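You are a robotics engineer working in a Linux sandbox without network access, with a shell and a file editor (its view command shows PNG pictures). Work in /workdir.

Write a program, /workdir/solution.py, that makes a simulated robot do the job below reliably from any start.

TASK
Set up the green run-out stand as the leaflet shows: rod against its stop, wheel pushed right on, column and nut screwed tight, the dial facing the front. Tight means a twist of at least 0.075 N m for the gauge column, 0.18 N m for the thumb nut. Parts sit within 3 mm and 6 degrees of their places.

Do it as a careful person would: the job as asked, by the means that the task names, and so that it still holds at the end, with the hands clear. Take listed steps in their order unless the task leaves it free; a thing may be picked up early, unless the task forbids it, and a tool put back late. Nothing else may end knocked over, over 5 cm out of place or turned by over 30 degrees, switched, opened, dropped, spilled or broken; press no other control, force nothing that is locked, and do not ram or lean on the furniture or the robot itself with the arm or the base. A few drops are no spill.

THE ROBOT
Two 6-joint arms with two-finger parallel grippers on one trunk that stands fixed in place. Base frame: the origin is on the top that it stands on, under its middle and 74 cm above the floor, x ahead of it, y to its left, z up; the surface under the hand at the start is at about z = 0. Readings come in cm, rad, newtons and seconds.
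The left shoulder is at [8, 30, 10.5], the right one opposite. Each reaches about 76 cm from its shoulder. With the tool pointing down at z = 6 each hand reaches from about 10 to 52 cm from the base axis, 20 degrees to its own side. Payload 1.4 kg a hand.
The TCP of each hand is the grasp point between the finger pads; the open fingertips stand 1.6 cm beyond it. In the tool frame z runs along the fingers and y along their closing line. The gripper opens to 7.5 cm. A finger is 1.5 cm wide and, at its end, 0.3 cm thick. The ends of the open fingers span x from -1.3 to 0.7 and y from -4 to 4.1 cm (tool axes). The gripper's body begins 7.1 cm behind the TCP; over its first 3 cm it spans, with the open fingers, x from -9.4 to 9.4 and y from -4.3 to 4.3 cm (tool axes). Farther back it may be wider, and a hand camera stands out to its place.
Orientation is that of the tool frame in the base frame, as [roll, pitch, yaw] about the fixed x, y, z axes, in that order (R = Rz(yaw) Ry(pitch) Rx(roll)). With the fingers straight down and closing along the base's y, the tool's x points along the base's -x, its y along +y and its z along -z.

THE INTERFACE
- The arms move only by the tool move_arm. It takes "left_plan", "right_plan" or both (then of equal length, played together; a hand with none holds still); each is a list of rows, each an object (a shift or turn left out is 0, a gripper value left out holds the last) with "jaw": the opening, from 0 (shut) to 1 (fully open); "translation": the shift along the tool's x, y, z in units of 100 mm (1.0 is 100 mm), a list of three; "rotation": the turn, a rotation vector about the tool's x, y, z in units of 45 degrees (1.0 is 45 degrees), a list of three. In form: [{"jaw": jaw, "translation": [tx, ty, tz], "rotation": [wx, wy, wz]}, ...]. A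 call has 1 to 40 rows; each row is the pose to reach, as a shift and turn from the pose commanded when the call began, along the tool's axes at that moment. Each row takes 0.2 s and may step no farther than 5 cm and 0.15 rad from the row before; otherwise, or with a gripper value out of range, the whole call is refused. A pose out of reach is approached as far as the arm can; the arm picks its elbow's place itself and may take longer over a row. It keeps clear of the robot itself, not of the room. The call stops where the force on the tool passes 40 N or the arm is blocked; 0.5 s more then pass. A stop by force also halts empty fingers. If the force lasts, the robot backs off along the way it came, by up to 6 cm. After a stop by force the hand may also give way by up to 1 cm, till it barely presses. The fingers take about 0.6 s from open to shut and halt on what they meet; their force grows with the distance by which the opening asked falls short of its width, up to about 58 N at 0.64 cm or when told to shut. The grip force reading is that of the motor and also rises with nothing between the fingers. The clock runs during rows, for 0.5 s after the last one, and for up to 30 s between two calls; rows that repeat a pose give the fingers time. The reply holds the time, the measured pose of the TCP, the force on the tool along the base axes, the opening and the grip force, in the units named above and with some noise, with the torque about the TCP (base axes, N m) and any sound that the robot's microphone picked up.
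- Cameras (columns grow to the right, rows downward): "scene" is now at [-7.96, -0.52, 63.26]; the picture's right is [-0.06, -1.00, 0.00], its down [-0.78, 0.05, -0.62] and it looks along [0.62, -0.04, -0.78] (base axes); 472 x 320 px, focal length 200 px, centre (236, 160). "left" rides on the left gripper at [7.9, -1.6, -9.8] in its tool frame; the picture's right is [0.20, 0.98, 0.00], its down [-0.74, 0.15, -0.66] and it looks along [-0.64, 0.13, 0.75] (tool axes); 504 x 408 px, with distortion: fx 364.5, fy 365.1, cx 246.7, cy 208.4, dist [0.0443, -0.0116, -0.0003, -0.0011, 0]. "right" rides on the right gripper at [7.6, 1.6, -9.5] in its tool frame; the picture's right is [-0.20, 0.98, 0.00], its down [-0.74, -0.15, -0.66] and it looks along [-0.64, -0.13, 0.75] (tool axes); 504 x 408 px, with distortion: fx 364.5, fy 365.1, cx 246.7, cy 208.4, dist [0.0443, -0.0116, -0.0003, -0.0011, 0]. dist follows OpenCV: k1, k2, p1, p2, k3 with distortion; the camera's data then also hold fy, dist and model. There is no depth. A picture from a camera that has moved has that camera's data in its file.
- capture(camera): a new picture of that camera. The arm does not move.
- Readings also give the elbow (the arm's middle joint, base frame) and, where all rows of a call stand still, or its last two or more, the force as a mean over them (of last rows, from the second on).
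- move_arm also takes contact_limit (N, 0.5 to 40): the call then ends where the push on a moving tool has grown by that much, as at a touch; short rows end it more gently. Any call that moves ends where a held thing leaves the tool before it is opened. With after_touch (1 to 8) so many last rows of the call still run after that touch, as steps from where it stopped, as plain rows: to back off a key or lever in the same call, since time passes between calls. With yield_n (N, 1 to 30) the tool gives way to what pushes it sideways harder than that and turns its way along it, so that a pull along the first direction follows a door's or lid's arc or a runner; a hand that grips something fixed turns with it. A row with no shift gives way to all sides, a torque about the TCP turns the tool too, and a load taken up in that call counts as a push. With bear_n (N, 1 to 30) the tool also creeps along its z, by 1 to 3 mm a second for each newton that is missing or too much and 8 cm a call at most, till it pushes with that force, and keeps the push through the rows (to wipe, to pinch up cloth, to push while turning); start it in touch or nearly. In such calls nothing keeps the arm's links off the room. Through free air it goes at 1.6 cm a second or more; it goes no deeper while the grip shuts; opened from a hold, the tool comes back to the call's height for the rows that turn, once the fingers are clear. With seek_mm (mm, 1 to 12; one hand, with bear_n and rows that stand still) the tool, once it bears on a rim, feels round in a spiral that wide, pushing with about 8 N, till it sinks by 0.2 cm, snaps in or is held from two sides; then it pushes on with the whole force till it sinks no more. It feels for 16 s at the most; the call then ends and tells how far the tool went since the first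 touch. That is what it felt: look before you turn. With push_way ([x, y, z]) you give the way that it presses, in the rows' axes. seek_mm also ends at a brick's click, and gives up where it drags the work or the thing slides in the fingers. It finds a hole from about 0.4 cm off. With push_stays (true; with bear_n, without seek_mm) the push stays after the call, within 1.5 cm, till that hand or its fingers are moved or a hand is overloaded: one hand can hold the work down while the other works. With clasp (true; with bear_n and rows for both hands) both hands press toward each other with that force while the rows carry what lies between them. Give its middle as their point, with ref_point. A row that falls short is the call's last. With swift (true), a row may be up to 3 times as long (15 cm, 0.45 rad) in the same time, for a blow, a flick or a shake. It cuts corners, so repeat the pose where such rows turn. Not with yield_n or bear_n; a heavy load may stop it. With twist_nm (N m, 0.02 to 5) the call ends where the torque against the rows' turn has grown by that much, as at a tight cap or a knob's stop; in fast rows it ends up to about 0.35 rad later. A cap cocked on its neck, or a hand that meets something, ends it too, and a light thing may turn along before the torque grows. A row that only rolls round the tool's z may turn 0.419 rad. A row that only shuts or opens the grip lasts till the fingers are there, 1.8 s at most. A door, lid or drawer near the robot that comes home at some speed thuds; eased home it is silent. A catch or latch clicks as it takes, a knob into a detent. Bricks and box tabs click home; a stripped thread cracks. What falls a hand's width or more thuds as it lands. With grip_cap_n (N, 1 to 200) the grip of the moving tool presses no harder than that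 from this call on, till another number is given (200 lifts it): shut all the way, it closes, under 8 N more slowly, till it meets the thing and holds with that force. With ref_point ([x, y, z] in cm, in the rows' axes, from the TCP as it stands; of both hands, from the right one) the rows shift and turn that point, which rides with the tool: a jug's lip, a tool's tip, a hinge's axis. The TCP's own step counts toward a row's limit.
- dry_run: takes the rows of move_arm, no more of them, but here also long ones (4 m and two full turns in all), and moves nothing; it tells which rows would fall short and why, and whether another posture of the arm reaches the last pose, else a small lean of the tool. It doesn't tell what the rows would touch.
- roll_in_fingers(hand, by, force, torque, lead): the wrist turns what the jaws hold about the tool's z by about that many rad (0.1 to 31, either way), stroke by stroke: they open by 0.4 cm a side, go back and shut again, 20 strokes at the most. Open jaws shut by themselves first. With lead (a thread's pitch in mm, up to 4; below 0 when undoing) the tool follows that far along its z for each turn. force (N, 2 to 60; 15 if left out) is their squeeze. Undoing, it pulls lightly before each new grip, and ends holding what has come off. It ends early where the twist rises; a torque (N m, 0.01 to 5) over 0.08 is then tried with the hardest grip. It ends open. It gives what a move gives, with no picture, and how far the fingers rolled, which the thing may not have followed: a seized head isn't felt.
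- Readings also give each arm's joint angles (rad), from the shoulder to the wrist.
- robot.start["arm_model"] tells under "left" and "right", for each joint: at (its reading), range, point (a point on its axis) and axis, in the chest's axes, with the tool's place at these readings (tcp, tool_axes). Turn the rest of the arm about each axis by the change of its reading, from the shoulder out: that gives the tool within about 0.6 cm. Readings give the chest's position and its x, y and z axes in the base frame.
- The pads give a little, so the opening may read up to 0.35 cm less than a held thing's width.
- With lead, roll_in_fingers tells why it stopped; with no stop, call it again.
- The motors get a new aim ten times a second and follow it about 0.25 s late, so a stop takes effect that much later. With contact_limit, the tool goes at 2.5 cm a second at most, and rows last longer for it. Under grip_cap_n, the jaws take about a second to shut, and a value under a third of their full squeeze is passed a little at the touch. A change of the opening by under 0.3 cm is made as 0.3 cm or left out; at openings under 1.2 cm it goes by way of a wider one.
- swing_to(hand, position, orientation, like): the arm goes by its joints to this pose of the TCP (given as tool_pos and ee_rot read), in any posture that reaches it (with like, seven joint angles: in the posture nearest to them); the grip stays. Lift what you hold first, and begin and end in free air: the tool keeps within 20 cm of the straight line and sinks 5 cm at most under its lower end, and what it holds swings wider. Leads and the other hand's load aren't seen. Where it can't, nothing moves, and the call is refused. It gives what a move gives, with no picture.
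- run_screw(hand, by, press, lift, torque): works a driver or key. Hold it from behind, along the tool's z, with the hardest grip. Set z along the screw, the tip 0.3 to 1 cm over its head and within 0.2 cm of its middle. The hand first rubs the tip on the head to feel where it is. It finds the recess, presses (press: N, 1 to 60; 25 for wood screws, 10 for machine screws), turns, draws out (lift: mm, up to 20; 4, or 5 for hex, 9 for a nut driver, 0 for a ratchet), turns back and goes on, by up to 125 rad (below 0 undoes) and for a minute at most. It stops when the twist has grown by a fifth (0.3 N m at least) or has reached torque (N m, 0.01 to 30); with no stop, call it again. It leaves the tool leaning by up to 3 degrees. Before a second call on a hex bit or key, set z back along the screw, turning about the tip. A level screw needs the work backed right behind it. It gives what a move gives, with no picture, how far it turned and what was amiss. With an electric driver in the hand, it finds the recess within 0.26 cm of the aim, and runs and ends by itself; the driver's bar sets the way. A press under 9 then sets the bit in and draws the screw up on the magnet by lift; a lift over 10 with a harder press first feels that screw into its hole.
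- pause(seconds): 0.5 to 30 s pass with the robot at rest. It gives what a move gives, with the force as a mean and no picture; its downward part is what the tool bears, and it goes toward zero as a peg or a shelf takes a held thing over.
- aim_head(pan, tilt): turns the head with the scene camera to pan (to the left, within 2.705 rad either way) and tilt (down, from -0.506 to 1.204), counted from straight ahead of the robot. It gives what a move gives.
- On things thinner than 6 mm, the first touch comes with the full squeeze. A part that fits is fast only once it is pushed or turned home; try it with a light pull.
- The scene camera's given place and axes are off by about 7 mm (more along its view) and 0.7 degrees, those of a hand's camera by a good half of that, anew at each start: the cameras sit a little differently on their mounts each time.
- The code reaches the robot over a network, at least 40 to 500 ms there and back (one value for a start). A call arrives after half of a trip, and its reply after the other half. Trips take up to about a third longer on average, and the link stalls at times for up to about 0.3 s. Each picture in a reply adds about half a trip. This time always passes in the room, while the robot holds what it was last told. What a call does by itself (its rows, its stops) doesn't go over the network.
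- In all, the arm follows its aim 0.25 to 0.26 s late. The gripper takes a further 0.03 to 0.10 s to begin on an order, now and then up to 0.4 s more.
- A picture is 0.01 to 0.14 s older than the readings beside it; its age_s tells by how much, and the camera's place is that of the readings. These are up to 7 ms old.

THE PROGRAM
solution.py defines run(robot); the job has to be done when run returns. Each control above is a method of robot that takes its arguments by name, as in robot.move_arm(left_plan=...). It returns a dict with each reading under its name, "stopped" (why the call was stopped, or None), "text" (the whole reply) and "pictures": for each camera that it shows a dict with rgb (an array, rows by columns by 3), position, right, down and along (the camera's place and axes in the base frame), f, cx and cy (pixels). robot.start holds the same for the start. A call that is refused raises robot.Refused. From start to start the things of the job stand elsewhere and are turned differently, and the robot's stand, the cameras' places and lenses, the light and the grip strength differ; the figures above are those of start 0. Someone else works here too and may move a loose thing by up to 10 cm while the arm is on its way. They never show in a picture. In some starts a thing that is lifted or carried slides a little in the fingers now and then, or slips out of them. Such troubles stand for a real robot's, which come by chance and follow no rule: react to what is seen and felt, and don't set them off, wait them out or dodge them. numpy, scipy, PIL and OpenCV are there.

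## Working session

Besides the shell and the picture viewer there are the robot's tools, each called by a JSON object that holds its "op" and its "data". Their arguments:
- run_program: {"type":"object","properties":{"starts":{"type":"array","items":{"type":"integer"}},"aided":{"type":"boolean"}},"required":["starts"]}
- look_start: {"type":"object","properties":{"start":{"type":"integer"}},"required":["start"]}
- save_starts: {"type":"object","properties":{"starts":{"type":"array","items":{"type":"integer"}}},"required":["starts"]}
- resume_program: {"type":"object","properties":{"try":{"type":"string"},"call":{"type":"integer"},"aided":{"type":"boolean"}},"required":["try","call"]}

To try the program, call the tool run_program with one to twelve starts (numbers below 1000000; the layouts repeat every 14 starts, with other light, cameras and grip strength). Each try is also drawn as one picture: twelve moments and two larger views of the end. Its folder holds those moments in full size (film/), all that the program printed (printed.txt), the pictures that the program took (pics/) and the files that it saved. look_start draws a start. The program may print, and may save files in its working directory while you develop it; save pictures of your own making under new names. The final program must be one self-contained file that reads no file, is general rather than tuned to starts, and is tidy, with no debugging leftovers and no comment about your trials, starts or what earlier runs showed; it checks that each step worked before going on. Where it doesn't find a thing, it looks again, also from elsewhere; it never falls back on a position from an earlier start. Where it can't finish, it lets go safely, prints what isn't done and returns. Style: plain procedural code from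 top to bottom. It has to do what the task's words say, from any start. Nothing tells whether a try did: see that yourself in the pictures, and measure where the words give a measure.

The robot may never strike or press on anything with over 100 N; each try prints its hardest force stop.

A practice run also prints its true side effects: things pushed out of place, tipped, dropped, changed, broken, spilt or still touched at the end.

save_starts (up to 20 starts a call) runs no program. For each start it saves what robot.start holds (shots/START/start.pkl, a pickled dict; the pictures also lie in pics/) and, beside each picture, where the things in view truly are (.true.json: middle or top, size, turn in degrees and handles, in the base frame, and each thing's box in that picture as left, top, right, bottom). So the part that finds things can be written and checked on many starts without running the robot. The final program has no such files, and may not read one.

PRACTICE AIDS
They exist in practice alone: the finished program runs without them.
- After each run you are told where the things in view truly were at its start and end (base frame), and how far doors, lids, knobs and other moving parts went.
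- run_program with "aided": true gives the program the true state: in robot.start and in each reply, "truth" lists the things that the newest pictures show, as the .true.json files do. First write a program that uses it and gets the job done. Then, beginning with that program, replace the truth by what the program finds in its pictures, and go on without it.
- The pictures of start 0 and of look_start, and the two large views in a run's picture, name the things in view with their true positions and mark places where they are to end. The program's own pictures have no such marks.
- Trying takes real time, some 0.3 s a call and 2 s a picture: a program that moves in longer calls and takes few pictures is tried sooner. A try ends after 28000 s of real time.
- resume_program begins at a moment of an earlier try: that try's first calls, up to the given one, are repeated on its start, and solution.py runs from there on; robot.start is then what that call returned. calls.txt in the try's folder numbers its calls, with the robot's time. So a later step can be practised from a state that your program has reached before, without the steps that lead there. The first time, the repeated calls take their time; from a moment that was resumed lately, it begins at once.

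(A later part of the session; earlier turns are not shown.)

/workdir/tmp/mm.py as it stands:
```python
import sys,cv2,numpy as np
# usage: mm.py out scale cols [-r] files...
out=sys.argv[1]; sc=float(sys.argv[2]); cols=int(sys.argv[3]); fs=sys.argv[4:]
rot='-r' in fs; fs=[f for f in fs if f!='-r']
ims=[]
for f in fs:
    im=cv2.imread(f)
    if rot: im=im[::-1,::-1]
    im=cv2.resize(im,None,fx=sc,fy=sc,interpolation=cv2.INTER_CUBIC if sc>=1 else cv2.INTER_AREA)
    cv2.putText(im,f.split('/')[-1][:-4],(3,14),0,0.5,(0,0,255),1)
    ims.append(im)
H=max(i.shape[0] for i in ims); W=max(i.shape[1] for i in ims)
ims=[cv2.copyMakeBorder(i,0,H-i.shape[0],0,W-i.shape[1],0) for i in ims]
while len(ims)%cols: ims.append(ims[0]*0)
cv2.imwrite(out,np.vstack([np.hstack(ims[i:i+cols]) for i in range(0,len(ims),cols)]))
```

View /workdir/tmp/a.png

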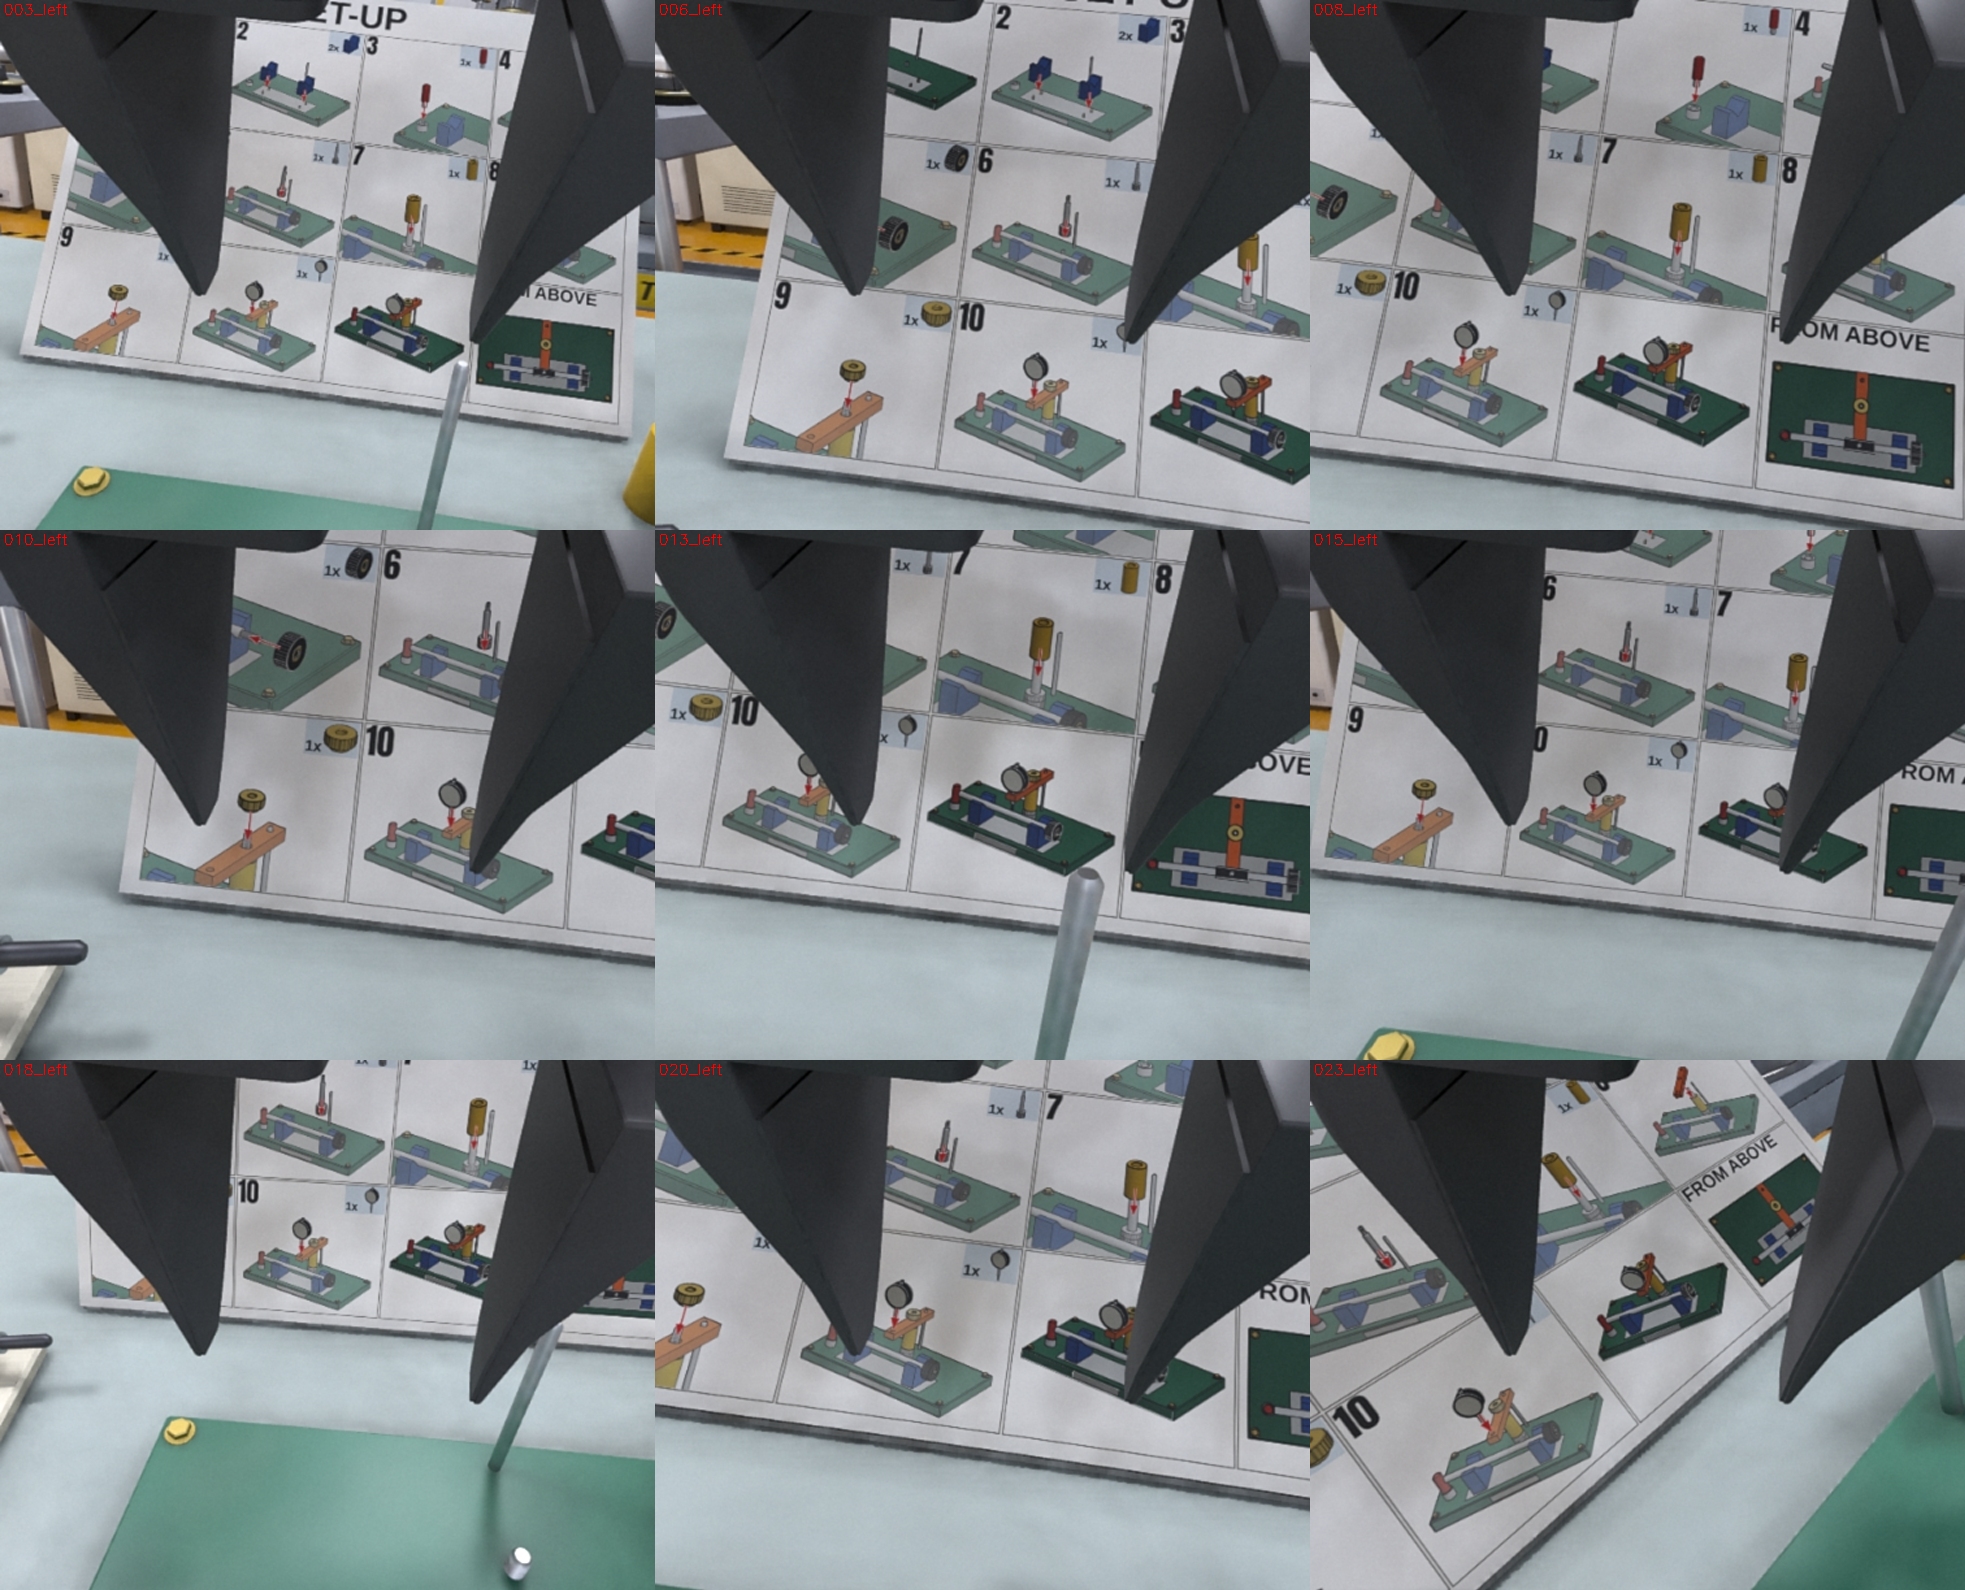

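```bash
mkdir -p /workdir/dev; cd /workdir/dev; cat > kin.py <<'E'
import numpy as np
from scipy.spatial.transform import Rotation as Rot
SIDE={'left':1.0,'right':-1.0}
def rot(v): return Rot.from_rotvec(v).as_matrix()
def rx(a): c,s=np.cos(a),np.sin(a); return np.array([[1,0,0],[0,c,-s],[0,s,c]])
def ry(a): c,s=np.cos(a),np.sin(a); return np.array([[c,0,s],[0,1,0],[-s,0,c]])
def rz(a): c,s=np.cos(a),np.sin(a); return np.array([[c,-s,0],[s,c,0],[0,0,1]])
def T(R=np.eye(3),p=(0,0,0)):
    M=np.eye(4); M[:3,:3]=R; M[:3,3]=p; return M
def inv(M): return T(M[:3,:3].T,-M[:3,:3].T@M[:3,3])
LO=np.array([-2.583,-1.536,0.035,-1.536,0.035,-2.059]); HI=np.array([3.019,2.059,3.054,1.536,3.107,2.059])
def q6(r,h): q=r[h+'_joint angles']; return np.array([q[0],q[1],q[3],q[4],q[5],q[6]])
def q7(q): return [q[0],q[1],0.0,q[2],q[3],q[4],q[5]]
def chain(h,q):
    s=SIDE[h]
    F=[T(rz(-s*q[0]),(6,30*s,10.5))]
    F.append(F[-1]@T(ry(q[1]),(2,0,0)))
    F.append(F[-1]@T(ry(q[2]),(0,0,26.4)))
    F.append(F[-1]@T(ry(q[3]),(-6,0,24.5)))
    F.append(F[-1]@T(rx(-s*(q[4]-np.pi/2)),(0,0,7.4)))
    F.append(F[-1]@T(rz(-s*q[5]),(0,0,0)))
    F.append(F[-1]@T(np.eye(3),(4.4,0,16.63)))
    return F
def fk(h,q): return chain(h,q)[-1]
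def ik(h,M):
    s=SIDE[h]; R=M[:3,:3]
    W=M[:3,3]-R@np.array([4.4,0,16.63])-(6,30*s,10.5)
    a=np.arctan2(W[1],W[0]); L=rz(-a)@R; z=L[:,2]
    pitch=np.arctan2(z[0],z[2])%(2*np.pi); b=-np.arcsin(np.clip(z[1],-1,1))
    K=(ry(pitch)@rx(b)).T@L; c=np.arctan2(K[1,0],K[0,0])
    u=np.hypot(W[0],W[1])-2-7.4*np.sin(pitch); v=W[2]-7.4*np.cos(pitch)
    l1,l2=26.4,np.hypot(24.5,6)
    ce=(u*u+v*v-l1*l1-l2*l2)/(2*l1*l2)
    if abs(ce)>1: return None
    e=np.arccos(ce); q2=np.arctan2(u,v)-np.arctan2(l2*np.sin(e),l1+l2*np.cos(e)); q3=e+np.arctan2(6,24.5)
    return np.array([-s*a,q2,q3,pitch-q2-q3,np.pi/2-s*b,-s*c])
def margin(h,M):
    q=ik(h,M)
    if q is None: return -1
    return min((q-LO).min(),(HI-q).min(),q[2]-0.24-0.15)
def pose(r,h): return T(Rot.from_euler('xyz',r[h+'_ee_rot']).as_matrix(),r[h+'_tool_pos'])
def campose(p): return T(np.array([p['right'],p['down'],p['along']]).T,p['position'])
DOWN=np.diag([-1.,1,-1])
def ori(yaw,pitch,spin=0): return rz(np.radians(yaw))@ry(-np.radians(pitch))@DOWN@rz(np.radians(spin))
E
cat > ../tmp/t.py <<'E'
import sys; sys.path.insert(0,'/workdir/dev')
from kin import *; import pickle
np.set_printoptions(precision=3,suppress=True)
for s in (0,1,5,12):
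    d=pickle.load(open(f'/workdir/shots/{s}/start.pkl','rb'))
    for h in SIDE:
        q=q6(d,h); M=pose(d,h); E=inv(M)@fk(h,q)
        print(s,h,E[:3,3],Rot.from_matrix(E[:3,:3]).as_rotvec(),ik(h,M)-q, (inv(M)@campose(d['pictures'][h]))[:3].ravel())
for pitch in (-45,-30,-15,0,10,20,30,45,60,90):
    print(pitch,[ (r,max([z for z in range(0,60) if margin('left',T(ori(0,pitch),(6+r,30,z)))>0.05],default=-1)) for r in range(5,70,5)])
E
python3 ../tmp/t.py
```

```text
0 left [ 0.025  0.012 -0.001] [-0.  0. -0.] [ 0.     0.001 -0.001 -0.    -0.    -0.   ] [ 0.202 -0.738 -0.644  7.931  0.98   0.151  0.133 -1.544 -0.001 -0.658
  0.753 -9.831]
0 right [0.034 0.007 0.035] [-0.     0.001 -0.001] [-0.     0.    -0.002  0.     0.     0.   ] [-0.204 -0.737 -0.644  7.739  0.979 -0.154 -0.133  1.501 -0.001 -0.658
  0.753 -9.407]
1 left [-0.005  0.021  0.003] [0. 0. 0.] [ 0.001 -0.001  0.001 -0.001 -0.     0.001] [ 0.203 -0.738 -0.643  7.907  0.979  0.153  0.134 -1.657 -0.001 -0.657
  0.754 -9.843]
1 right [-0.003 -0.03   0.018] [-0.  0.  0.] [ 0.001 -0.    -0.     0.    -0.     0.   ] [-0.202 -0.738 -0.644  7.809  0.979 -0.153 -0.132  1.544 -0.001 -0.657
  0.754 -9.775]
5 left [ 0.005 -0.019  0.036] [ 0.     0.002 -0.   ] [-0.    -0.002  0.001 -0.002  0.    -0.001] [ 0.204 -0.74  -0.641  7.757  0.979  0.153  0.135 -1.608 -0.002 -0.655
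  0.755 -9.811]
5 right [ 0.028 -0.023  0.005] [0.001 0.001 0.001] [ 0.    -0.    -0.    -0.001 -0.001 -0.   ] [-0.202 -0.739 -0.642  7.9    0.98  -0.152 -0.132  1.726 -0.    -0.656
  0.755 -9.783]
12 left [0.033 0.018 0.013] [ 0.001  0.001 -0.   ] [ 0.001 -0.001  0.001 -0.001 -0.001  0.   ] [ 0.203 -0.739 -0.642  7.876  0.979  0.155  0.132 -1.698  0.002 -0.655
  0.755 -9.84 ]
12 right [ 0.017 -0.025 -0.024] [-0.  0. -0.] [ 0.001  0.     0.001 -0.001  0.     0.001] [-0.202 -0.74  -0.642  7.734  0.979 -0.152 -0.133  1.607  0.001 -0.656
  0.755 -9.757]
-45 [(5, 8), (10, 7), (15, 4), (20, 1), (25, -1), (30, -1), (35, -1), (40, -1), (45, -1), (50, -1), (55, -1), (60, -1), (65, -1)]
-30 [(5, 8), (10, 9), (15, 8), (20, 7), (25, 4), (30, -1), (35, -1), (40, -1), (45, -1), (50, -1), (55, -1), (60, -1), (65, -1)]
-15 [(5, 9), (10, 11), (15, 12), (20, 11), (25, 10), (30, 8), (35, 4), (40, -1), (45, -1), (50, -1), (55, -1), (60, -1), (65, -1)]
0 [(5, 10), (10, 13), (15, 15), (20, 16), (25, 16), (30, 15), (35, 13), (40, 10), (45, 4), (50, -1), (55, -1), (60, -1), (65, -1)]
10 [(5, 10), (10, 15), (15, 18), (20, 20), (25, 20), (30, 20), (35, 18), (40, 16), (45, 12), (50, 3), (55, -1), (60, -1), (65, -1)]
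20 [(5, 11), (10, 17), (15, 21), (20, 23), (25, 24), (30, 24), (35, 24), (40, 22), (45, 18), (50, 13), (55, 2), (60, -1), (65, -1)]
30 [(5, 12), (10, 20), (15, 25), (20, 27), (25, 29), (30, 29), (35, 29), (40, 27), (45, 24), (50, 19), (55, 12), (60, 0), (65, -1)]
45 [(5, -1), (10, 27), (15, 31), (20, 34), (25, 36), (30, 37), (35, 36), (40, 35), (45, 32), (50, 28), (55, 23), (60, 16), (65, 5)]
60 [(5, -1), (10, -1), (15, 40), (20, 42), (25, 44), (30, 44), (35, 43), (40, 42), (45, 39), (50, 36), (55, 32), (60, 27), (65, 20)]
90 [(5, -1), (10, -1), (15, -1), (20, 57), (25, 57), (30, 57), (35, 56), (40, 55), (45, 53), (50, 51), (55, 48), (60, 44), (65, 39)]
```

```bash
cd /workdir/dev; cat > harness.py <<'E'
import pickle, numpy as np, time
from kin import *
class Log:
    def __init__(s, robot):
        s.r=robot; s.last=robot.start; s.shots=[]; s.cmd={h:pose(robot.start,h) for h in SIDE}
    def swing(s,h,M,verbose=True):
        t0=s.last['time']
        try:
            r=s.r.swing_to(hand=h,position=[float(x) for x in M[:3,3]],orientation=[float(x) for x in Rot.from_matrix(M[:3,:3]).as_euler('xyz')],like=[float(x) for x in q7(ik(h,M))])
        except s.r.Refused as e:
            print('refused',e); return None
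        s.last=r; s.cmd[h]=M
        if verbose: print('swing',h,np.round(M[:3,3],1),'dt',round(r['time']-t0,1),'dq',np.round(q6(r,h)-ik(h,M),3),'dp',np.round(pose(r,h)[:3,3]-M[:3,3],2),r['stopped'])
        return r
    def go(s,h,M,jaw=None,step=3,hold=1,verbose=True,**kw):
        D=inv(s.cmd[h])@M; t=D[:3,3]; w=Rot.from_matrix(D[:3,:3]).as_rotvec()
        n=int(max(np.linalg.norm(t)/step,np.linalg.norm(w)/0.12))+1
        rows=[dict(translation=[float(x) for x in t*k/n/10],rotation=[float(x) for x in w*k/n/(np.pi/4)]) for k in range(1,n+1)]
        rows+=[dict(rows[-1]) for _ in range(hold)]
        if jaw is not None:
            for x in rows: x['jaw']=jaw
        t0=s.last['time']
        r=s.r.move_arm(**{h+'_plan':rows},**kw); s.last=r; s.cmd[h]=M
        if verbose: print('go',h,np.round(M[:3,3],2),'dt',round(r['time']-t0,1),'dq',np.round(q6(r,h)-ik(h,M),3),'dp',np.round(pose(r,h)[:3,3]-M[:3,3],2),r['stopped'],r[h+'_ft_force'],r[h+'_torque'],r[h+'_grip_width'])
        return r
    def snap(s,cam,tag=''):
        r=s.r.capture(camera=cam)
        s.shots.append(dict(cam=cam,tag=tag,pic=r['pictures'][cam],read={k:v for k,v in s.last.items() if k not in('pictures','arm_model')},truth=r.get('truth'),cmd=dict(s.cmd)))
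        return r['pictures'][cam]
    def save(s): pickle.dump(s.shots,open('shots.pkl','wb'))
def mount(h): 
    s=SIDE[h]; return T(np.array([[0.203*s,-0.738,-0.643],[0.979,0.153*s,0.133*s],[0,-0.657,0.754]]),(7.8,-1.6*s,-9.8))
def view(h,P,R,d,px=(0,-0.18)):
    m=mount(h); ray=np.array([px[0],px[1],1.]); ray/=np.linalg.norm(ray)
    return T(R,np.array(P)-R@(m[:3,3]+m[:3,:3]@ray*d))
E
cat > ../solution.py <<'E'
import sys; sys.path.insert(0,'/workdir/dev')
from harness import *
def run(robot):
    L=Log(robot); rng=np.random.default_rng(1)
    tr={t['name']:np.array(t['centre']) for t in robot.start['truth']}
    P=np.array([34,tr['leaflet'][1]-2,2.2])
    for h in ('left','right'):
        s=SIDE[h]; home=T(ori(0,20),(36,33*s,21)); L.swing(h,home)
    for h in ('left','right'):
        s=SIDE[h]; home=T(ori(0,20),(36,33*s,21))
        n=0
        for _ in range(100000):
            R=rz(rng.uniform(-1.2,0.3)*s)@rx(rng.uniform(-.5,.5))@ry(-rng.uniform(-0.3,0.4))@DOWN@rz(rng.uniform(-1.2,1.2))
            M=view(h,P+rng.normal(size=3)*[1,2,0],R,rng.uniform(22,36),(0,-0.1))
            if margin(h,M)<0.06 or M[2,3]<15 or M[0,3]>38 or M[1,3]*s<-8: continue
            L.swing(h,M); L.snap(h,'cal'); n+=1
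            if n==16: break
        L.swing(h,home)
    L.snap('scene')
    L.save()
E
```

```text
(no output)
```

{"op": "run_program", "data": {"starts": [0,6], "aided": true}}

```text
start 0: the program ran to its end; ended at 64 s after 69 calls; force stops 0; side effects: none; picture: runs/004_start0/film.png
truly, at the start (base frame, cm): dowelled vee block middle [16.1, 18.8, 2.3], turned 64.0 degrees; dowelled vee block middle [27.0, 30.6, 2.3], turned 95.0 degrees; end stop middle [38.2, -38.0, 3.7], turned -84.0 degrees; test rod middle [44.4, 32.6, 3.2], turned -79.0 degrees; turning wheel middle [38.5, 27.4, 4.2], turned -79.0 degrees; height sleeve middle [47.4, -17.2, 2.5], turned -88.0 degrees; gauge arm middle [43.7, -28.8, 0.7], turned -90.0 degrees; dial gauge middle [40.0, -13.8, 3.2], turned -112.0 degrees; gauge column middle [16.2, -24.1, 0.9], turned -147.0 degrees; thumb nut middle [29.5, -28.2, 0.8], turned 48.0 degrees; cradle board middle [40.9, 31.9, 1.6], turned -79.0 degrees; gauge board middle [42.2, -37.6, 2.8], turned -84.0 degrees; leaflet middle [62.4, 2.1, 13.3], turned -90.0 degrees
truly, at the end (base frame, cm): dowelled vee block middle [16.1, 18.8, 2.3], turned 64.0 degrees; dowelled vee block middle [27.0, 30.6, 2.3], turned 95.0 degrees; end stop middle [38.2, -38.0, 3.7], turned -84.0 degrees; test rod middle [44.4, 32.6, 3.2], turned -79.0 degrees; turning wheel middle [38.5, 27.4, 4.2], turned -79.0 degrees; height sleeve middle [47.4, -17.2, 2.5], turned -88.0 degrees; gauge arm middle [43.7, -28.8, 0.7], turned -90.0 degrees; dial gauge middle [40.0, -13.8, 3.2], turned -112.0 degrees; gauge column middle [16.2, -24.1, 0.9], turned -147.0 degrees; thumb nut middle [29.5, -28.2, 0.8], turned 48.0 degrees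; gauge board middle [42.2, -37.6, 2.8], turned -84.0 degrees; cradle board middle [40.9, 31.9, 1.6], turned -79.0 degrees; leaflet middle [62.4, 2.1, 13.3], turned -90.0 degrees
.002  0.006 -0.005 -0.002 -0.    -0.002] dp [ 0.12 -0.14 -0.03] None
swing left [30.2 12.7 15.1] dt 2.1 dq [ 0.002  0.002 -0.004  0.004 -0.001  0.002] dp [-0.04 -0.05  0.03] None
swing left [25.7 10.3 15.4] dt 1.8 dq [-0.001 -0.     0.003  0.002 -0.003 -0.006] dp [ 0.    0.1  -0.07] None
swing left [31.  16.4 15.6] dt 1.8 dq [ 0.004 -0.007  0.008 -0.005  0.005  0.004] dp [-0.12  0.03 -0.09] None
swing left [21.7  9.7 18. ] dt 1.9 dq [-0.     0.002 -0.001  0.    -0.    -0.001] dp [ 0.02 -0.01 -0.05] None
swing left [36. 33. 21.] dt 2.1 dq [ 0.004 -0.006  0.006 -0.007  0.004  0.001] dp [ 0.01 -0.05 -0.02] None
swing right [24.  -5.9 19.4] dt 1.5 dq [ 0.001 -0.001 -0.006 -0.011  0.005  0.004] dp [0.26 0.19 0.13] None
swing right [20.7 -8.2 18.9] dt 1.6 dq [-0.002 -0.001  0.001 -0.002 -0.     0.003] dp [ 0.03 -0.04 -0.06] None
swing right [25.  -7.5 15.4] dt 1.6 dq [-0.003 -0.    -0.008  0.012 -0.003  0.003] dp [-0.02 -0.1   0.18] None
swing right [ 25.2 -14.5  15.2] dt 1.8 dq [ 0.002 -0.001 -0.002  0.     0.002 -0.   ] dp [0.03 0.03 0.07] None
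swing right [ 29.3 -15.4  15.6] dt 1.7 dq [-0.    -0.003  0.     0.001 -0.002 -0.004] dp [-0.01  0.    0.11] None
swing right [20.9 -7.6 16. ] dt 2.1 dq [-0.004  0.    -0.005  0.002 -0.003 -0.002] dp [0.05 0.03 0.11] None
swing right [26.3 -8.7 16.2] dt 1.6 dq [ 0.001 -0.002  0.    -0.     0.001  0.001] dp [-0.    0.04  0.1 ] None
swing right [24.8 -2.4 15.8] dt 1.8 dq [-0.003 -0.004  0.002 -0.002 -0.008 -0.002] dp [-0.02 -0.03  0.1 ] None
swing right [27.5 -9.2 17. ] dt 1.6 dq [-0.001  0.004 -0.001 -0.004 -0.001  0.   ] dp [ 0.12  0.06 -0.11] None
swing right [23.9  6.7 18.6] dt 2.1 dq [ 0.002  0.001 -0.003  0.007 -0.    -0.001] dp [-0.11 -0.1  -0.01] None
swing right [21.4 -6.5 15.4] dt 2.0 dq [ 0.005  0.004 -0.003  0.001  0.007  0.006] dp [-0.01  0.08 -0.01] None
swing right [16.5 -1.2 17.7] dt 1.8 dq [-0.005 -0.002  0.001  0.003 -0.006 -0.005] dp [-0.04 -0.17  0.04] None
swing right [22.4 -2.  15.6] dt 1.7 dq [-0.001  0.001  0.001 -0.003 -0.001 -0.   ] dp [ 0.04  0.05 -0.04] None
swing right [28.5 -1.4 22.8] dt 1.7 dq [ 0.002 -0.004  0.005 -0.003  0.008 -0.003] dp [-0.05 -0.06 -0.06] None
swing right [18.7 -0.6 19.1] dt 1.7 dq [-0.001  0.006 -0.007  0.007  0.001  0.007] dp [ 0.08  0.07 -0.01] None
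swing right [ 28.6 -17.3  16.3] dt 2.4 dq [ 0.005 -0.     0.001 -0.002  0.007  0.003] dp [ 0.01  0.02 -0.  ] None
swing right [ 36. -33.  21.] dt 1.8 dq [ 0.     0.001 -0.002  0.002 -0.001 -0.002] dp [0.   0.02 0.01] None

start 6: the program ran to its end; ended at 73 s after 69 calls; force stops 0; side effects: none; picture: runs/004_start6/film.png
truly, at the start (base frame, cm): dowelled vee block middle [19.0, 14.9, 2.3], turned 166.0 degrees; dowelled vee block middle [29.3, 41.5, 2.3], turned -22.0 degrees; end stop middle [28.1, -39.1, 3.7], turned -89.0 degrees; test rod middle [41.6, 25.5, 3.2], turned -96.0 degrees; turning wheel middle [34.6, 22.2, 4.2], turned -96.0 degrees; height sleeve middle [38.3, -27.4, 2.5], turned 89.0 degrees; gauge arm middle [48.3, 9.5, 0.7], turned -4.0 degrees; dial gauge middle [46.2, -31.6, 1.0], turned 153.0 degrees; gauge column middle [20.7, -20.0, 5.1], turned -110.0 degrees; thumb nut middle [24.5, -28.8, 0.8], turned -33.0 degrees; cradle board middle [38.2, 25.8, 1.6], turned -96.0 degrees; gauge board middle [32.1, -39.1, 2.8], turned -89.0 degrees; leaflet middle [62.2, -5.6, 13.3], turned -90.0 degrees
truly, at the end (base frame, cm): dowelled vee block middle [19.0, 14.9, 2.3], turned 166.0 degrees; dowelled vee block middle [29.3, 41.5, 2.3], turned -22.0 degrees; end stop middle [28.1, -39.1, 3.7], turned -89.0 degrees; test rod middle [41.6, 25.5, 3.2], turned -96.0 degrees; turning wheel middle [34.6, 22.2, 4.2], turned -96.0 degrees; height sleeve middle [38.3, -27.4, 2.5], turned 89.0 degrees; gauge arm middle [48.3, 9.5, 0.7], turned -4.0 degrees; dial gauge middle [46.2, -31.6, 1.0], turned 153.0 degrees; gauge column middle [20.7, -20.0, 5.1], turned -110.0 degrees; thumb nut middle [24.5, -28.8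, 0.8], turned -33.0 degrees; gauge board middle [32.1, -39.1, 2.8], turned -89.0 degrees; cradle board middle [38.2, 25.8, 1.6], turned -96.0 degrees; leaflet middle [62.2, -5.6, 13.3], turned -90.0 degrees
06 -0.003  0.002  0.002 -0.   ] dp [ 0.2   0.04 -0.1 ] None
swing left [16.  -3.4 16.2] dt 2.1 dq [ 0.    -0.004  0.005 -0.003 -0.002 -0.001] dp [-0.04  0.04 -0.04] None
swing left [28.6 10.7 17. ] dt 2.4 dq [ 0.003  0.002 -0.003  0.001  0.001  0.001] dp [-0.05 -0.12  0.01] None
swing left [32.3  7.5 18.2] dt 2.0 dq [ 0.003 -0.007  0.004  0.001  0.     0.001] dp [-0.16  0.02  0.08] None
swing left [27.7 -2.  17.4] dt 2.3 dq [ 0.001 -0.005  0.001  0.004  0.004  0.   ] dp [-0.12  0.05  0.13] None
swing left [36. 33. 21.] dt 2.2 dq [ 0.004  0.003 -0.001 -0.01   0.004  0.003] dp [ 0.28 -0.02 -0.02] None
swing right [ 25.2 -22.2  15.2] dt 1.5 dq [-0.007  0.004 -0.005 -0.    -0.015 -0.006] dp [0.07 0.12 0.05] None
swing right [ 20.9 -15.3  16. ] dt 2.1 dq [-0.002 -0.004  0.005 -0.004 -0.006 -0.004] dp [-0.04 -0.01 -0.07] None
swing right [ 26.3 -16.4  16.2] dt 1.9 dq [ 0.001 -0.006  0.005 -0.002  0.002  0.002] dp [-0.12 -0.03  0.02] None
swing right [ 24.8 -10.1  15.8] dt 1.9 dq [ 0.    -0.006  0.009 -0.006  0.002  0.001] dp [-0.04 -0.07 -0.03] None
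swing right [23.9 -1.  18.6] dt 2.1 dq [ 0.001  0.003  0.002 -0.002 -0.002  0.003] dp [-0.   0.  -0.1] None
swing right [18.9 -5.  16.7] dt 1.9 dq [-0.004  0.    -0.002 -0.003 -0.004 -0.003] dp [0.07 0.05 0.05] None
swing right [ 21.4 -14.2  15.4] dt 2.0 dq [ 0.005  0.009 -0.006  0.004  0.005  0.004] dp [0.05 0.08 0.  ] None
swing right [16.5 -8.9 17.7] dt 2.0 dq [-0.003  0.001  0.003  0.    -0.003 -0.   ] dp [-0.02 -0.03 -0.07] None
swing right [22.4 -9.7 15.6] dt 2.0 dq [ 0.001 -0.001 -0.004  0.001  0.002  0.008] dp [-0.03  0.05  0.07] None
swing right [28.5 -9.1 22.8] dt 1.9 dq [0.002 0.    0.002 0.003 0.007 0.002] dp [-0.06 -0.07 -0.13] None
swing right [18.7 -8.3 19.1] dt 1.9 dq [ 0.001  0.006 -0.006  0.001 -0.004  0.003] dp [0.03 0.15 0.11] None
swing right [ 23.5 -12.3  17.2] dt 2.1 dq [-0.001 -0.005  0.008 -0.006  0.002  0.004] dp [-0.04 -0.08 -0.04] None
swing right [ 28.6 -25.   16.3] dt 2.1 dq [-0.002  0.001 -0.003 -0.002  0.001  0.003] dp [ 0.11 -0.03  0.07] None
swing right [ 18.6 -12.4  17. ] dt 2.3 dq [ 0.003  0.003 -0.003 -0.001 -0.    -0.001] dp [0.02 0.09 0.02] None
swing right [ 32.6 -26.   15.8] dt 2.4 dq [ 0.004 -0.003  0.001 -0.002  0.005  0.004] dp [-0.02  0.05  0.09] None
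swing right [ 27.4 -20.3  18. ] dt 2.0 dq [-0.001 -0.001  0.004 -0.    -0.005 -0.002] dp [-0.07  0.02 -0.06] None
swing right [ 36. -33.  21.] dt 2.2 dq [ 0.    -0.004  0.003 -0.002 -0.001 -0.   ] dp [-0.04 -0.02  0.  ] None
```

```bash
cd /workdir; ls -la --time-style=full-iso runs runs/*/shots.pkl; cat runs/004*/printed.txt
```

```text
-rw-r--r-- 1 agent agent 20396242 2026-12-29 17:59:37.937730091 +0000 runs/004_start0/shots.pkl
-rw-r--r-- 1 agent agent 20396692 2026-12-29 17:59:40.041730180 +0000 runs/004_start6/shots.pkl

runs:
total 24
drwxr-xr-x 6 agent agent 4096 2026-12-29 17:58:51.017728112 +0000 .
drwxr-xr-x 8 agent agent 4096 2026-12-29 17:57:56.309714732 +0000 ..
drwxr-xr-x 3 agent agent 4096 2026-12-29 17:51:37.728065339 +0000 002_start1
drwxr-xr-x 4 agent agent 4096 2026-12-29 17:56:39.941722583 +0000 003_start0
drwxr-xr-x 4 agent agent 4096 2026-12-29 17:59:42.605730288 +0000 004_start0
drwxr-xr-x 4 agent agent 4096 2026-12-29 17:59:44.653730374 +0000 004_start6
swing left [36. 33. 21.] dt 1.1 dq [ 0.002 -0.009  0.001 -0.007  0.006  0.006] dp [ 0.06 -0.01  0.24] None
swing right [ 36. -33.  21.] dt 1.3 dq [ 0.004 -0.011 -0.016  0.007  0.008  0.006] dp [-0.06  0.    0.73] None
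swing left [30.5 17.2 16.5] dt 1.4 dq [-0.003 -0.004 -0.003 -0.006  0.001 -0.005] dp [0.21 0.02 0.14] None
swing left [20.2  8.9 16.6] dt 2.0 dq [ 0.003  0.007 -0.005 -0.001 -0.    -0.001] dp [ 0.05 -0.14 -0.  ] None
swing left [26.6  1.  15.1] dt 2.0 dq [ 0.003 -0.003  0.001 -0.     0.006  0.004] dp [-0.02  0.02  0.03] None
swing left [23.2  3.2 17.1] dt 1.6 dq [ 0.001 -0.002  0.007 -0.004  0.001  0.004] dp [-0.05  0.05 -0.13] None
swing left [25.8  5.7 19.5] dt 1.7 dq [ 0.002 -0.009  0.01  -0.004  0.001  0.002] dp [-0.14  0.07 -0.02] None
swing left [22.3 -2.6 16.1] dt 1.7 dq [-0.001 -0.002 -0.002 -0.001 -0.001 -0.005] dp [ 0.06 -0.01  0.1 ] None
swing left [29.7  2.5 17.1] dt 1.8 dq [ 0.001  0.003 -0.002  0.002  0.005  0.001] dp [ 0.06  0.05 -0.09] None
swing left [24.7 -2.9 15.9] dt 1.8 dq [ 0.002  0.001 -0.001 -0.001 -0.001 -0.003] dp [-0.04 -0.06  0.02] None
swing left [28.1  6.1 15.8] dt 1.8 dq [-0.001  0.009 -0.007  0.007  0.    -0.   ] dp [ 0.07  0.03 -0.08] None
swing left [25.3  6.7 16.2] dt 1.8 dq [ 0.002  0.01  -0.007  0.002  0.002 -0.001] dp [ 0.11 -0.09 -0.09] None
swing left [20.9 -1.9 18.3] dt 1.8 dq [-0.001 -0.006  0.011 -0.014 -0.002 -0.004] dp [ 0.   -0.05 -0.04] None
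swing left [17.9  9.6 16. ] dt 1.8 dq [-0.002  0.006 -0.005 -0.002 -0.    -0.002] dp [ 0.12 -0.14 -0.03] None
swing left [30.2 12.7 15.1] dt 2.1 dq [ 0.002  0.002 -0.004  0.004 -0.001  0.002] dp [-0.04 -0.05  0.03] None
swing left [25.7 10.3 15.4] dt 1.8 dq [-0.001 -0.     0.003  0.002 -0.003 -0.006] dp [ 0.    0.1  -0.07] None
swing left [31.  16.4 15.6] dt 1.8 dq [ 0.004 -0.007  0.008 -0.005  0.005  0.004] dp [-0.12  0.03 -0.09] None
swing left [21.7  9.7 18. ] dt 1.9 dq [-0.     0.002 -0.001  0.    -0.    -0.001] dp [ 0.02 -0.01 -0.05] None
swing left [36. 33. 21.] dt 2.1 dq [ 0.004 -0.006  0.006 -0.007  0.004  0.001] dp [ 0.01 -0.05 -0.02] None
swing right [24.  -5.9 19.4] dt 1.5 dq [ 0.001 -0.001 -0.006 -0.011  0.005  0.004] dp [0.26 0.19 0.13] None
swing right [20.7 -8.2 18.9] dt 1.6 dq [-0.002 -0.001  0.001 -0.002 -0.     0.003] dp [ 0.03 -0.04 -0.06] None
swing right [25.  -7.5 15.4] dt 1.6 dq [-0.003 -0.    -0.008  0.012 -0.003  0.003] dp [-0.02 -0.1   0.18] None
swing right [ 25.2 -14.5  15.2] dt 1.8 dq [ 0.002 -0.001 -0.002  0.     0.002 -0.   ] dp [0.03 0.03 0.07] None
swing right [ 29.3 -15.4  15.6] dt 1.7 dq [-0.    -0.003  0.     0.001 -0.002 -0.004] dp [-0.01  0.    0.11] None
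swing right [20.9 -7.6 16. ] dt 2.1 dq [-0.004  0.    -0.005  0.002 -0.003 -0.002] dp [0.05 0.03 0.11] None
swing right [26.3 -8.7 16.2] dt 1.6 dq [ 0.001 -0.002  0.    -0.     0.001  0.001] dp [-0.    0.04  0.1 ] None
swing right [24.8 -2.4 15.8] dt 1.8 dq [-0.003 -0.004  0.002 -0.002 -0.008 -0.002] dp [-0.02 -0.03  0.1 ] None
swing right [27.5 -9.2 17. ] dt 1.6 dq [-0.001  0.004 -0.001 -0.004 -0.001  0.   ] dp [ 0.12  0.06 -0.11] None
swing right [23.9  6.7 18.6] dt 2.1 dq [ 0.002  0.001 -0.003  0.007 -0.    -0.001] dp [-0.11 -0.1  -0.01] None
swing right [21.4 -6.5 15.4] dt 2.0 dq [ 0.005  0.004 -0.003  0.001  0.007  0.006] dp [-0.01  0.08 -0.01] None
swing right [16.5 -1.2 17.7] dt 1.8 dq [-0.005 -0.002  0.001  0.003 -0.006 -0.005] dp [-0.04 -0.17  0.04] None
swing right [22.4 -2.  15.6] dt 1.7 dq [-0.001  0.001  0.001 -0.003 -0.001 -0.   ] dp [ 0.04  0.05 -0.04] None
swing right [28.5 -1.4 22.8] dt 1.7 dq [ 0.002 -0.004  0.005 -0.003  0.008 -0.003] dp [-0.05 -0.06 -0.06] None
swing right [18.7 -0.6 19.1] dt 1.7 dq [-0.001  0.006 -0.007  0.007  0.001  0.007] dp [ 0.08  0.07 -0.01] None
swing right [ 28.6 -17.3  16.3] dt 2.4 dq [ 0.005 -0.     0.001 -0.002  0.007  0.003] dp [ 0.01  0.02 -0.  ] None
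swing right [ 36. -33.  21.] dt 1.8 dq [ 0.     0.001 -0.002  0.002 -0.001 -0.002] dp [0.   0.02 0.01] None
swing left [36. 33. 21.] dt 1.2 dq [ 0.002 -0.004 -0.001 -0.005  0.006  0.001] dp [0.08 0.03 0.1 ] None
swing right [ 36. -33.  21.] dt 1.4 dq [-0.001 -0.006 -0.004 -0.002  0.003  0.005] dp [ 0.04 -0.08  0.23] None
swing left [30.5  9.5 16.5] dt 1.6 dq [ 0.     0.001 -0.003  0.002  0.001  0.   ] dp [ 0.03 -0.03  0.07] None
swing left [20.2  1.2 16.6] dt 2.2 dq [-0.001  0.003  0.002 -0.002 -0.005 -0.005] dp [-0.04 -0.02 -0.06] None
swing left [26.6 -6.7 15.1] dt 2.1 dq [ 0.006  0.001  0.    -0.001  0.007  0.005] dp [-0.09 -0.08 -0.04] None
swing left [23.2 -4.5 17.1] dt 2.0 dq [ 0.004 -0.004  0.007 -0.007  0.002 -0.   ] dp [-0.11 -0.04 -0.09] None
swing left [25.8 -2.  19.5] dt 1.9 dq [ 0.003 -0.009  0.01  -0.007  0.002  0.003] dp [-0.09  0.03  0.02] None
swing left [29.7 -5.2 17.1] dt 1.9 dq [ 0.004 -0.002  0.006  0.001  0.009  0.002] dp [-0.15  0.07 -0.19] None
swing left [25.3 -1.  16.2] dt 2.0 dq [-0.001  0.006 -0.003 -0.002  0.     0.006] dp [ 0.14 -0.12 -0.06] None
swing left [17.9  1.9 16. ] dt 1.9 dq [-0.    -0.007  0.006 -0.011 -0.001 -0.004] dp [ 0.05 -0.03  0.04] None
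swing left [30.2  5.  15.1] dt 2.2 dq [ 0.004  0.     0.003 -0.003  0.003 -0.001] dp [-0.03 -0.06 -0.03] None
swing left [25.7  2.6 15.4] dt 2.0 dq [ 0.001 -0.005  0.007 -0.003  0.001 -0.004] dp [-0.05  0.08 -0.01] None
swing left [31.   8.7 15.6] dt 1.9 dq [ 0.    -0.001  0.001 -0.     0.004  0.004] dp [-0.01  0.04  0.01] None
swing left [21.7  2.  18. ] dt 2.2 dq [-0.005  0.006 -0.003  0.002  0.002 -0.   ] dp [ 0.2   0.04 -0.1 ] None
swing left [16.  -3.4 16.2] dt 2.1 dq [ 0.    -0.004  0.005 -0.003 -0.002 -0.001] dp [-0.04  0.04 -0.04] None
swing left [28.6 10.7 17. ] dt 2.4 dq [ 0.003  0.002 -0.003  0.001  0.001  0.001] dp [-0.05 -0.12  0.01] None
swing left [32.3  7.5 18.2] dt 2.0 dq [ 0.003 -0.007  0.004  0.001  0.     0.001] dp [-0.16  0.02  0.08] None
swing left [27.7 -2.  17.4] dt 2.3 dq [ 0.001 -0.005  0.001  0.004  0.004  0.   ] dp [-0.12  0.05  0.13] None
swing left [36. 33. 21.] dt 2.2 dq [ 0.004  0.003 -0.001 -0.01   0.004  0.003] dp [ 0.28 -0.02 -0.02] None
swing right [ 25.2 -22.2  15.2] dt 1.5 dq [-0.007  0.004 -0.005 -0.    -0.015 -0.006] dp [0.07 0.12 0.05] None
swing right [ 20.9 -15.3  16. ] dt 2.1 dq [-0.002 -0.004  0.005 -0.004 -0.006 -0.004] dp [-0.04 -0.01 -0.07] None
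swing right [ 26.3 -16.4  16.2] dt 1.9 dq [ 0.001 -0.006  0.005 -0.002  0.002  0.002] dp [-0.12 -0.03  0.02] None
swing right [ 24.8 -10.1  15.8] dt 1.9 dq [ 0.    -0.006  0.009 -0.006  0.002  0.001] dp [-0.04 -0.07 -0.03] None
swing right [23.9 -1.  18.6] dt 2.1 dq [ 0.001  0.003  0.002 -0.002 -0.002  0.003] dp [-0.   0.  -0.1] None
swing right [18.9 -5.  16.7] dt 1.9 dq [-0.004  0.    -0.002 -0.003 -0.004 -0.003] dp [0.07 0.05 0.05] None
swing right [ 21.4 -14.2  15.4] dt 2.0 dq [ 0.005  0.009 -0.006  0.004  0.005  0.004] dp [0.05 0.08 0.  ] None
swing right [16.5 -8.9 17.7] dt 2.0 dq [-0.003  0.001  0.003  0.    -0.003 -0.   ] dp [-0.02 -0.03 -0.07] None
swing right [22.4 -9.7 15.6] dt 2.0 dq [ 0.001 -0.001 -0.004  0.001  0.002  0.008] dp [-0.03  0.05  0.07] None
swing right [28.5 -9.1 22.8] dt 1.9 dq [0.002 0.    0.002 0.003 0.007 0.002] dp [-0.06 -0.07 -0.13] None
swing right [18.7 -8.3 19.1] dt 1.9 dq [ 0.001  0.006 -0.006  0.001 -0.004  0.003] dp [0.03 0.15 0.11] None
swing right [ 23.5 -12.3  17.2] dt 2.1 dq [-0.001 -0.005  0.008 -0.006  0.002  0.004] dp [-0.04 -0.08 -0.04] None
swing right [ 28.6 -25.   16.3] dt 2.1 dq [-0.002  0.001 -0.003 -0.002  0.001  0.003] dp [ 0.11 -0.03  0.07] None
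swing right [ 18.6 -12.4  17. ] dt 2.3 dq [ 0.003  0.003 -0.003 -0.001 -0.    -0.001] dp [0.02 0.09 0.02] None
swing right [ 32.6 -26.   15.8] dt 2.4 dq [ 0.004 -0.003  0.001 -0.002  0.005  0.004] dp [-0.02  0.05  0.09] None
swing right [ 27.4 -20.3  18. ] dt 2.0 dq [-0.001 -0.001  0.004 -0.    -0.005 -0.002] dp [-0.07  0.02 -0.06] None
swing right [ 36. -33.  21.] dt 2.2 dq [ 0.    -0.004  0.003 -0.002 -0.001 -0.   ] dp [-0.04 -0.02  0.  ] None
```

```bash
cd /workdir; python3 tmp/mm.py tmp/a.png 1.0 4 -r $(ls runs/004_start6/pics/*_left.png | sed -n '2,9p') $(ls runs/004_start6/pics/*_right.png | sed -n '2,5p')
```

```text
(no output)
```

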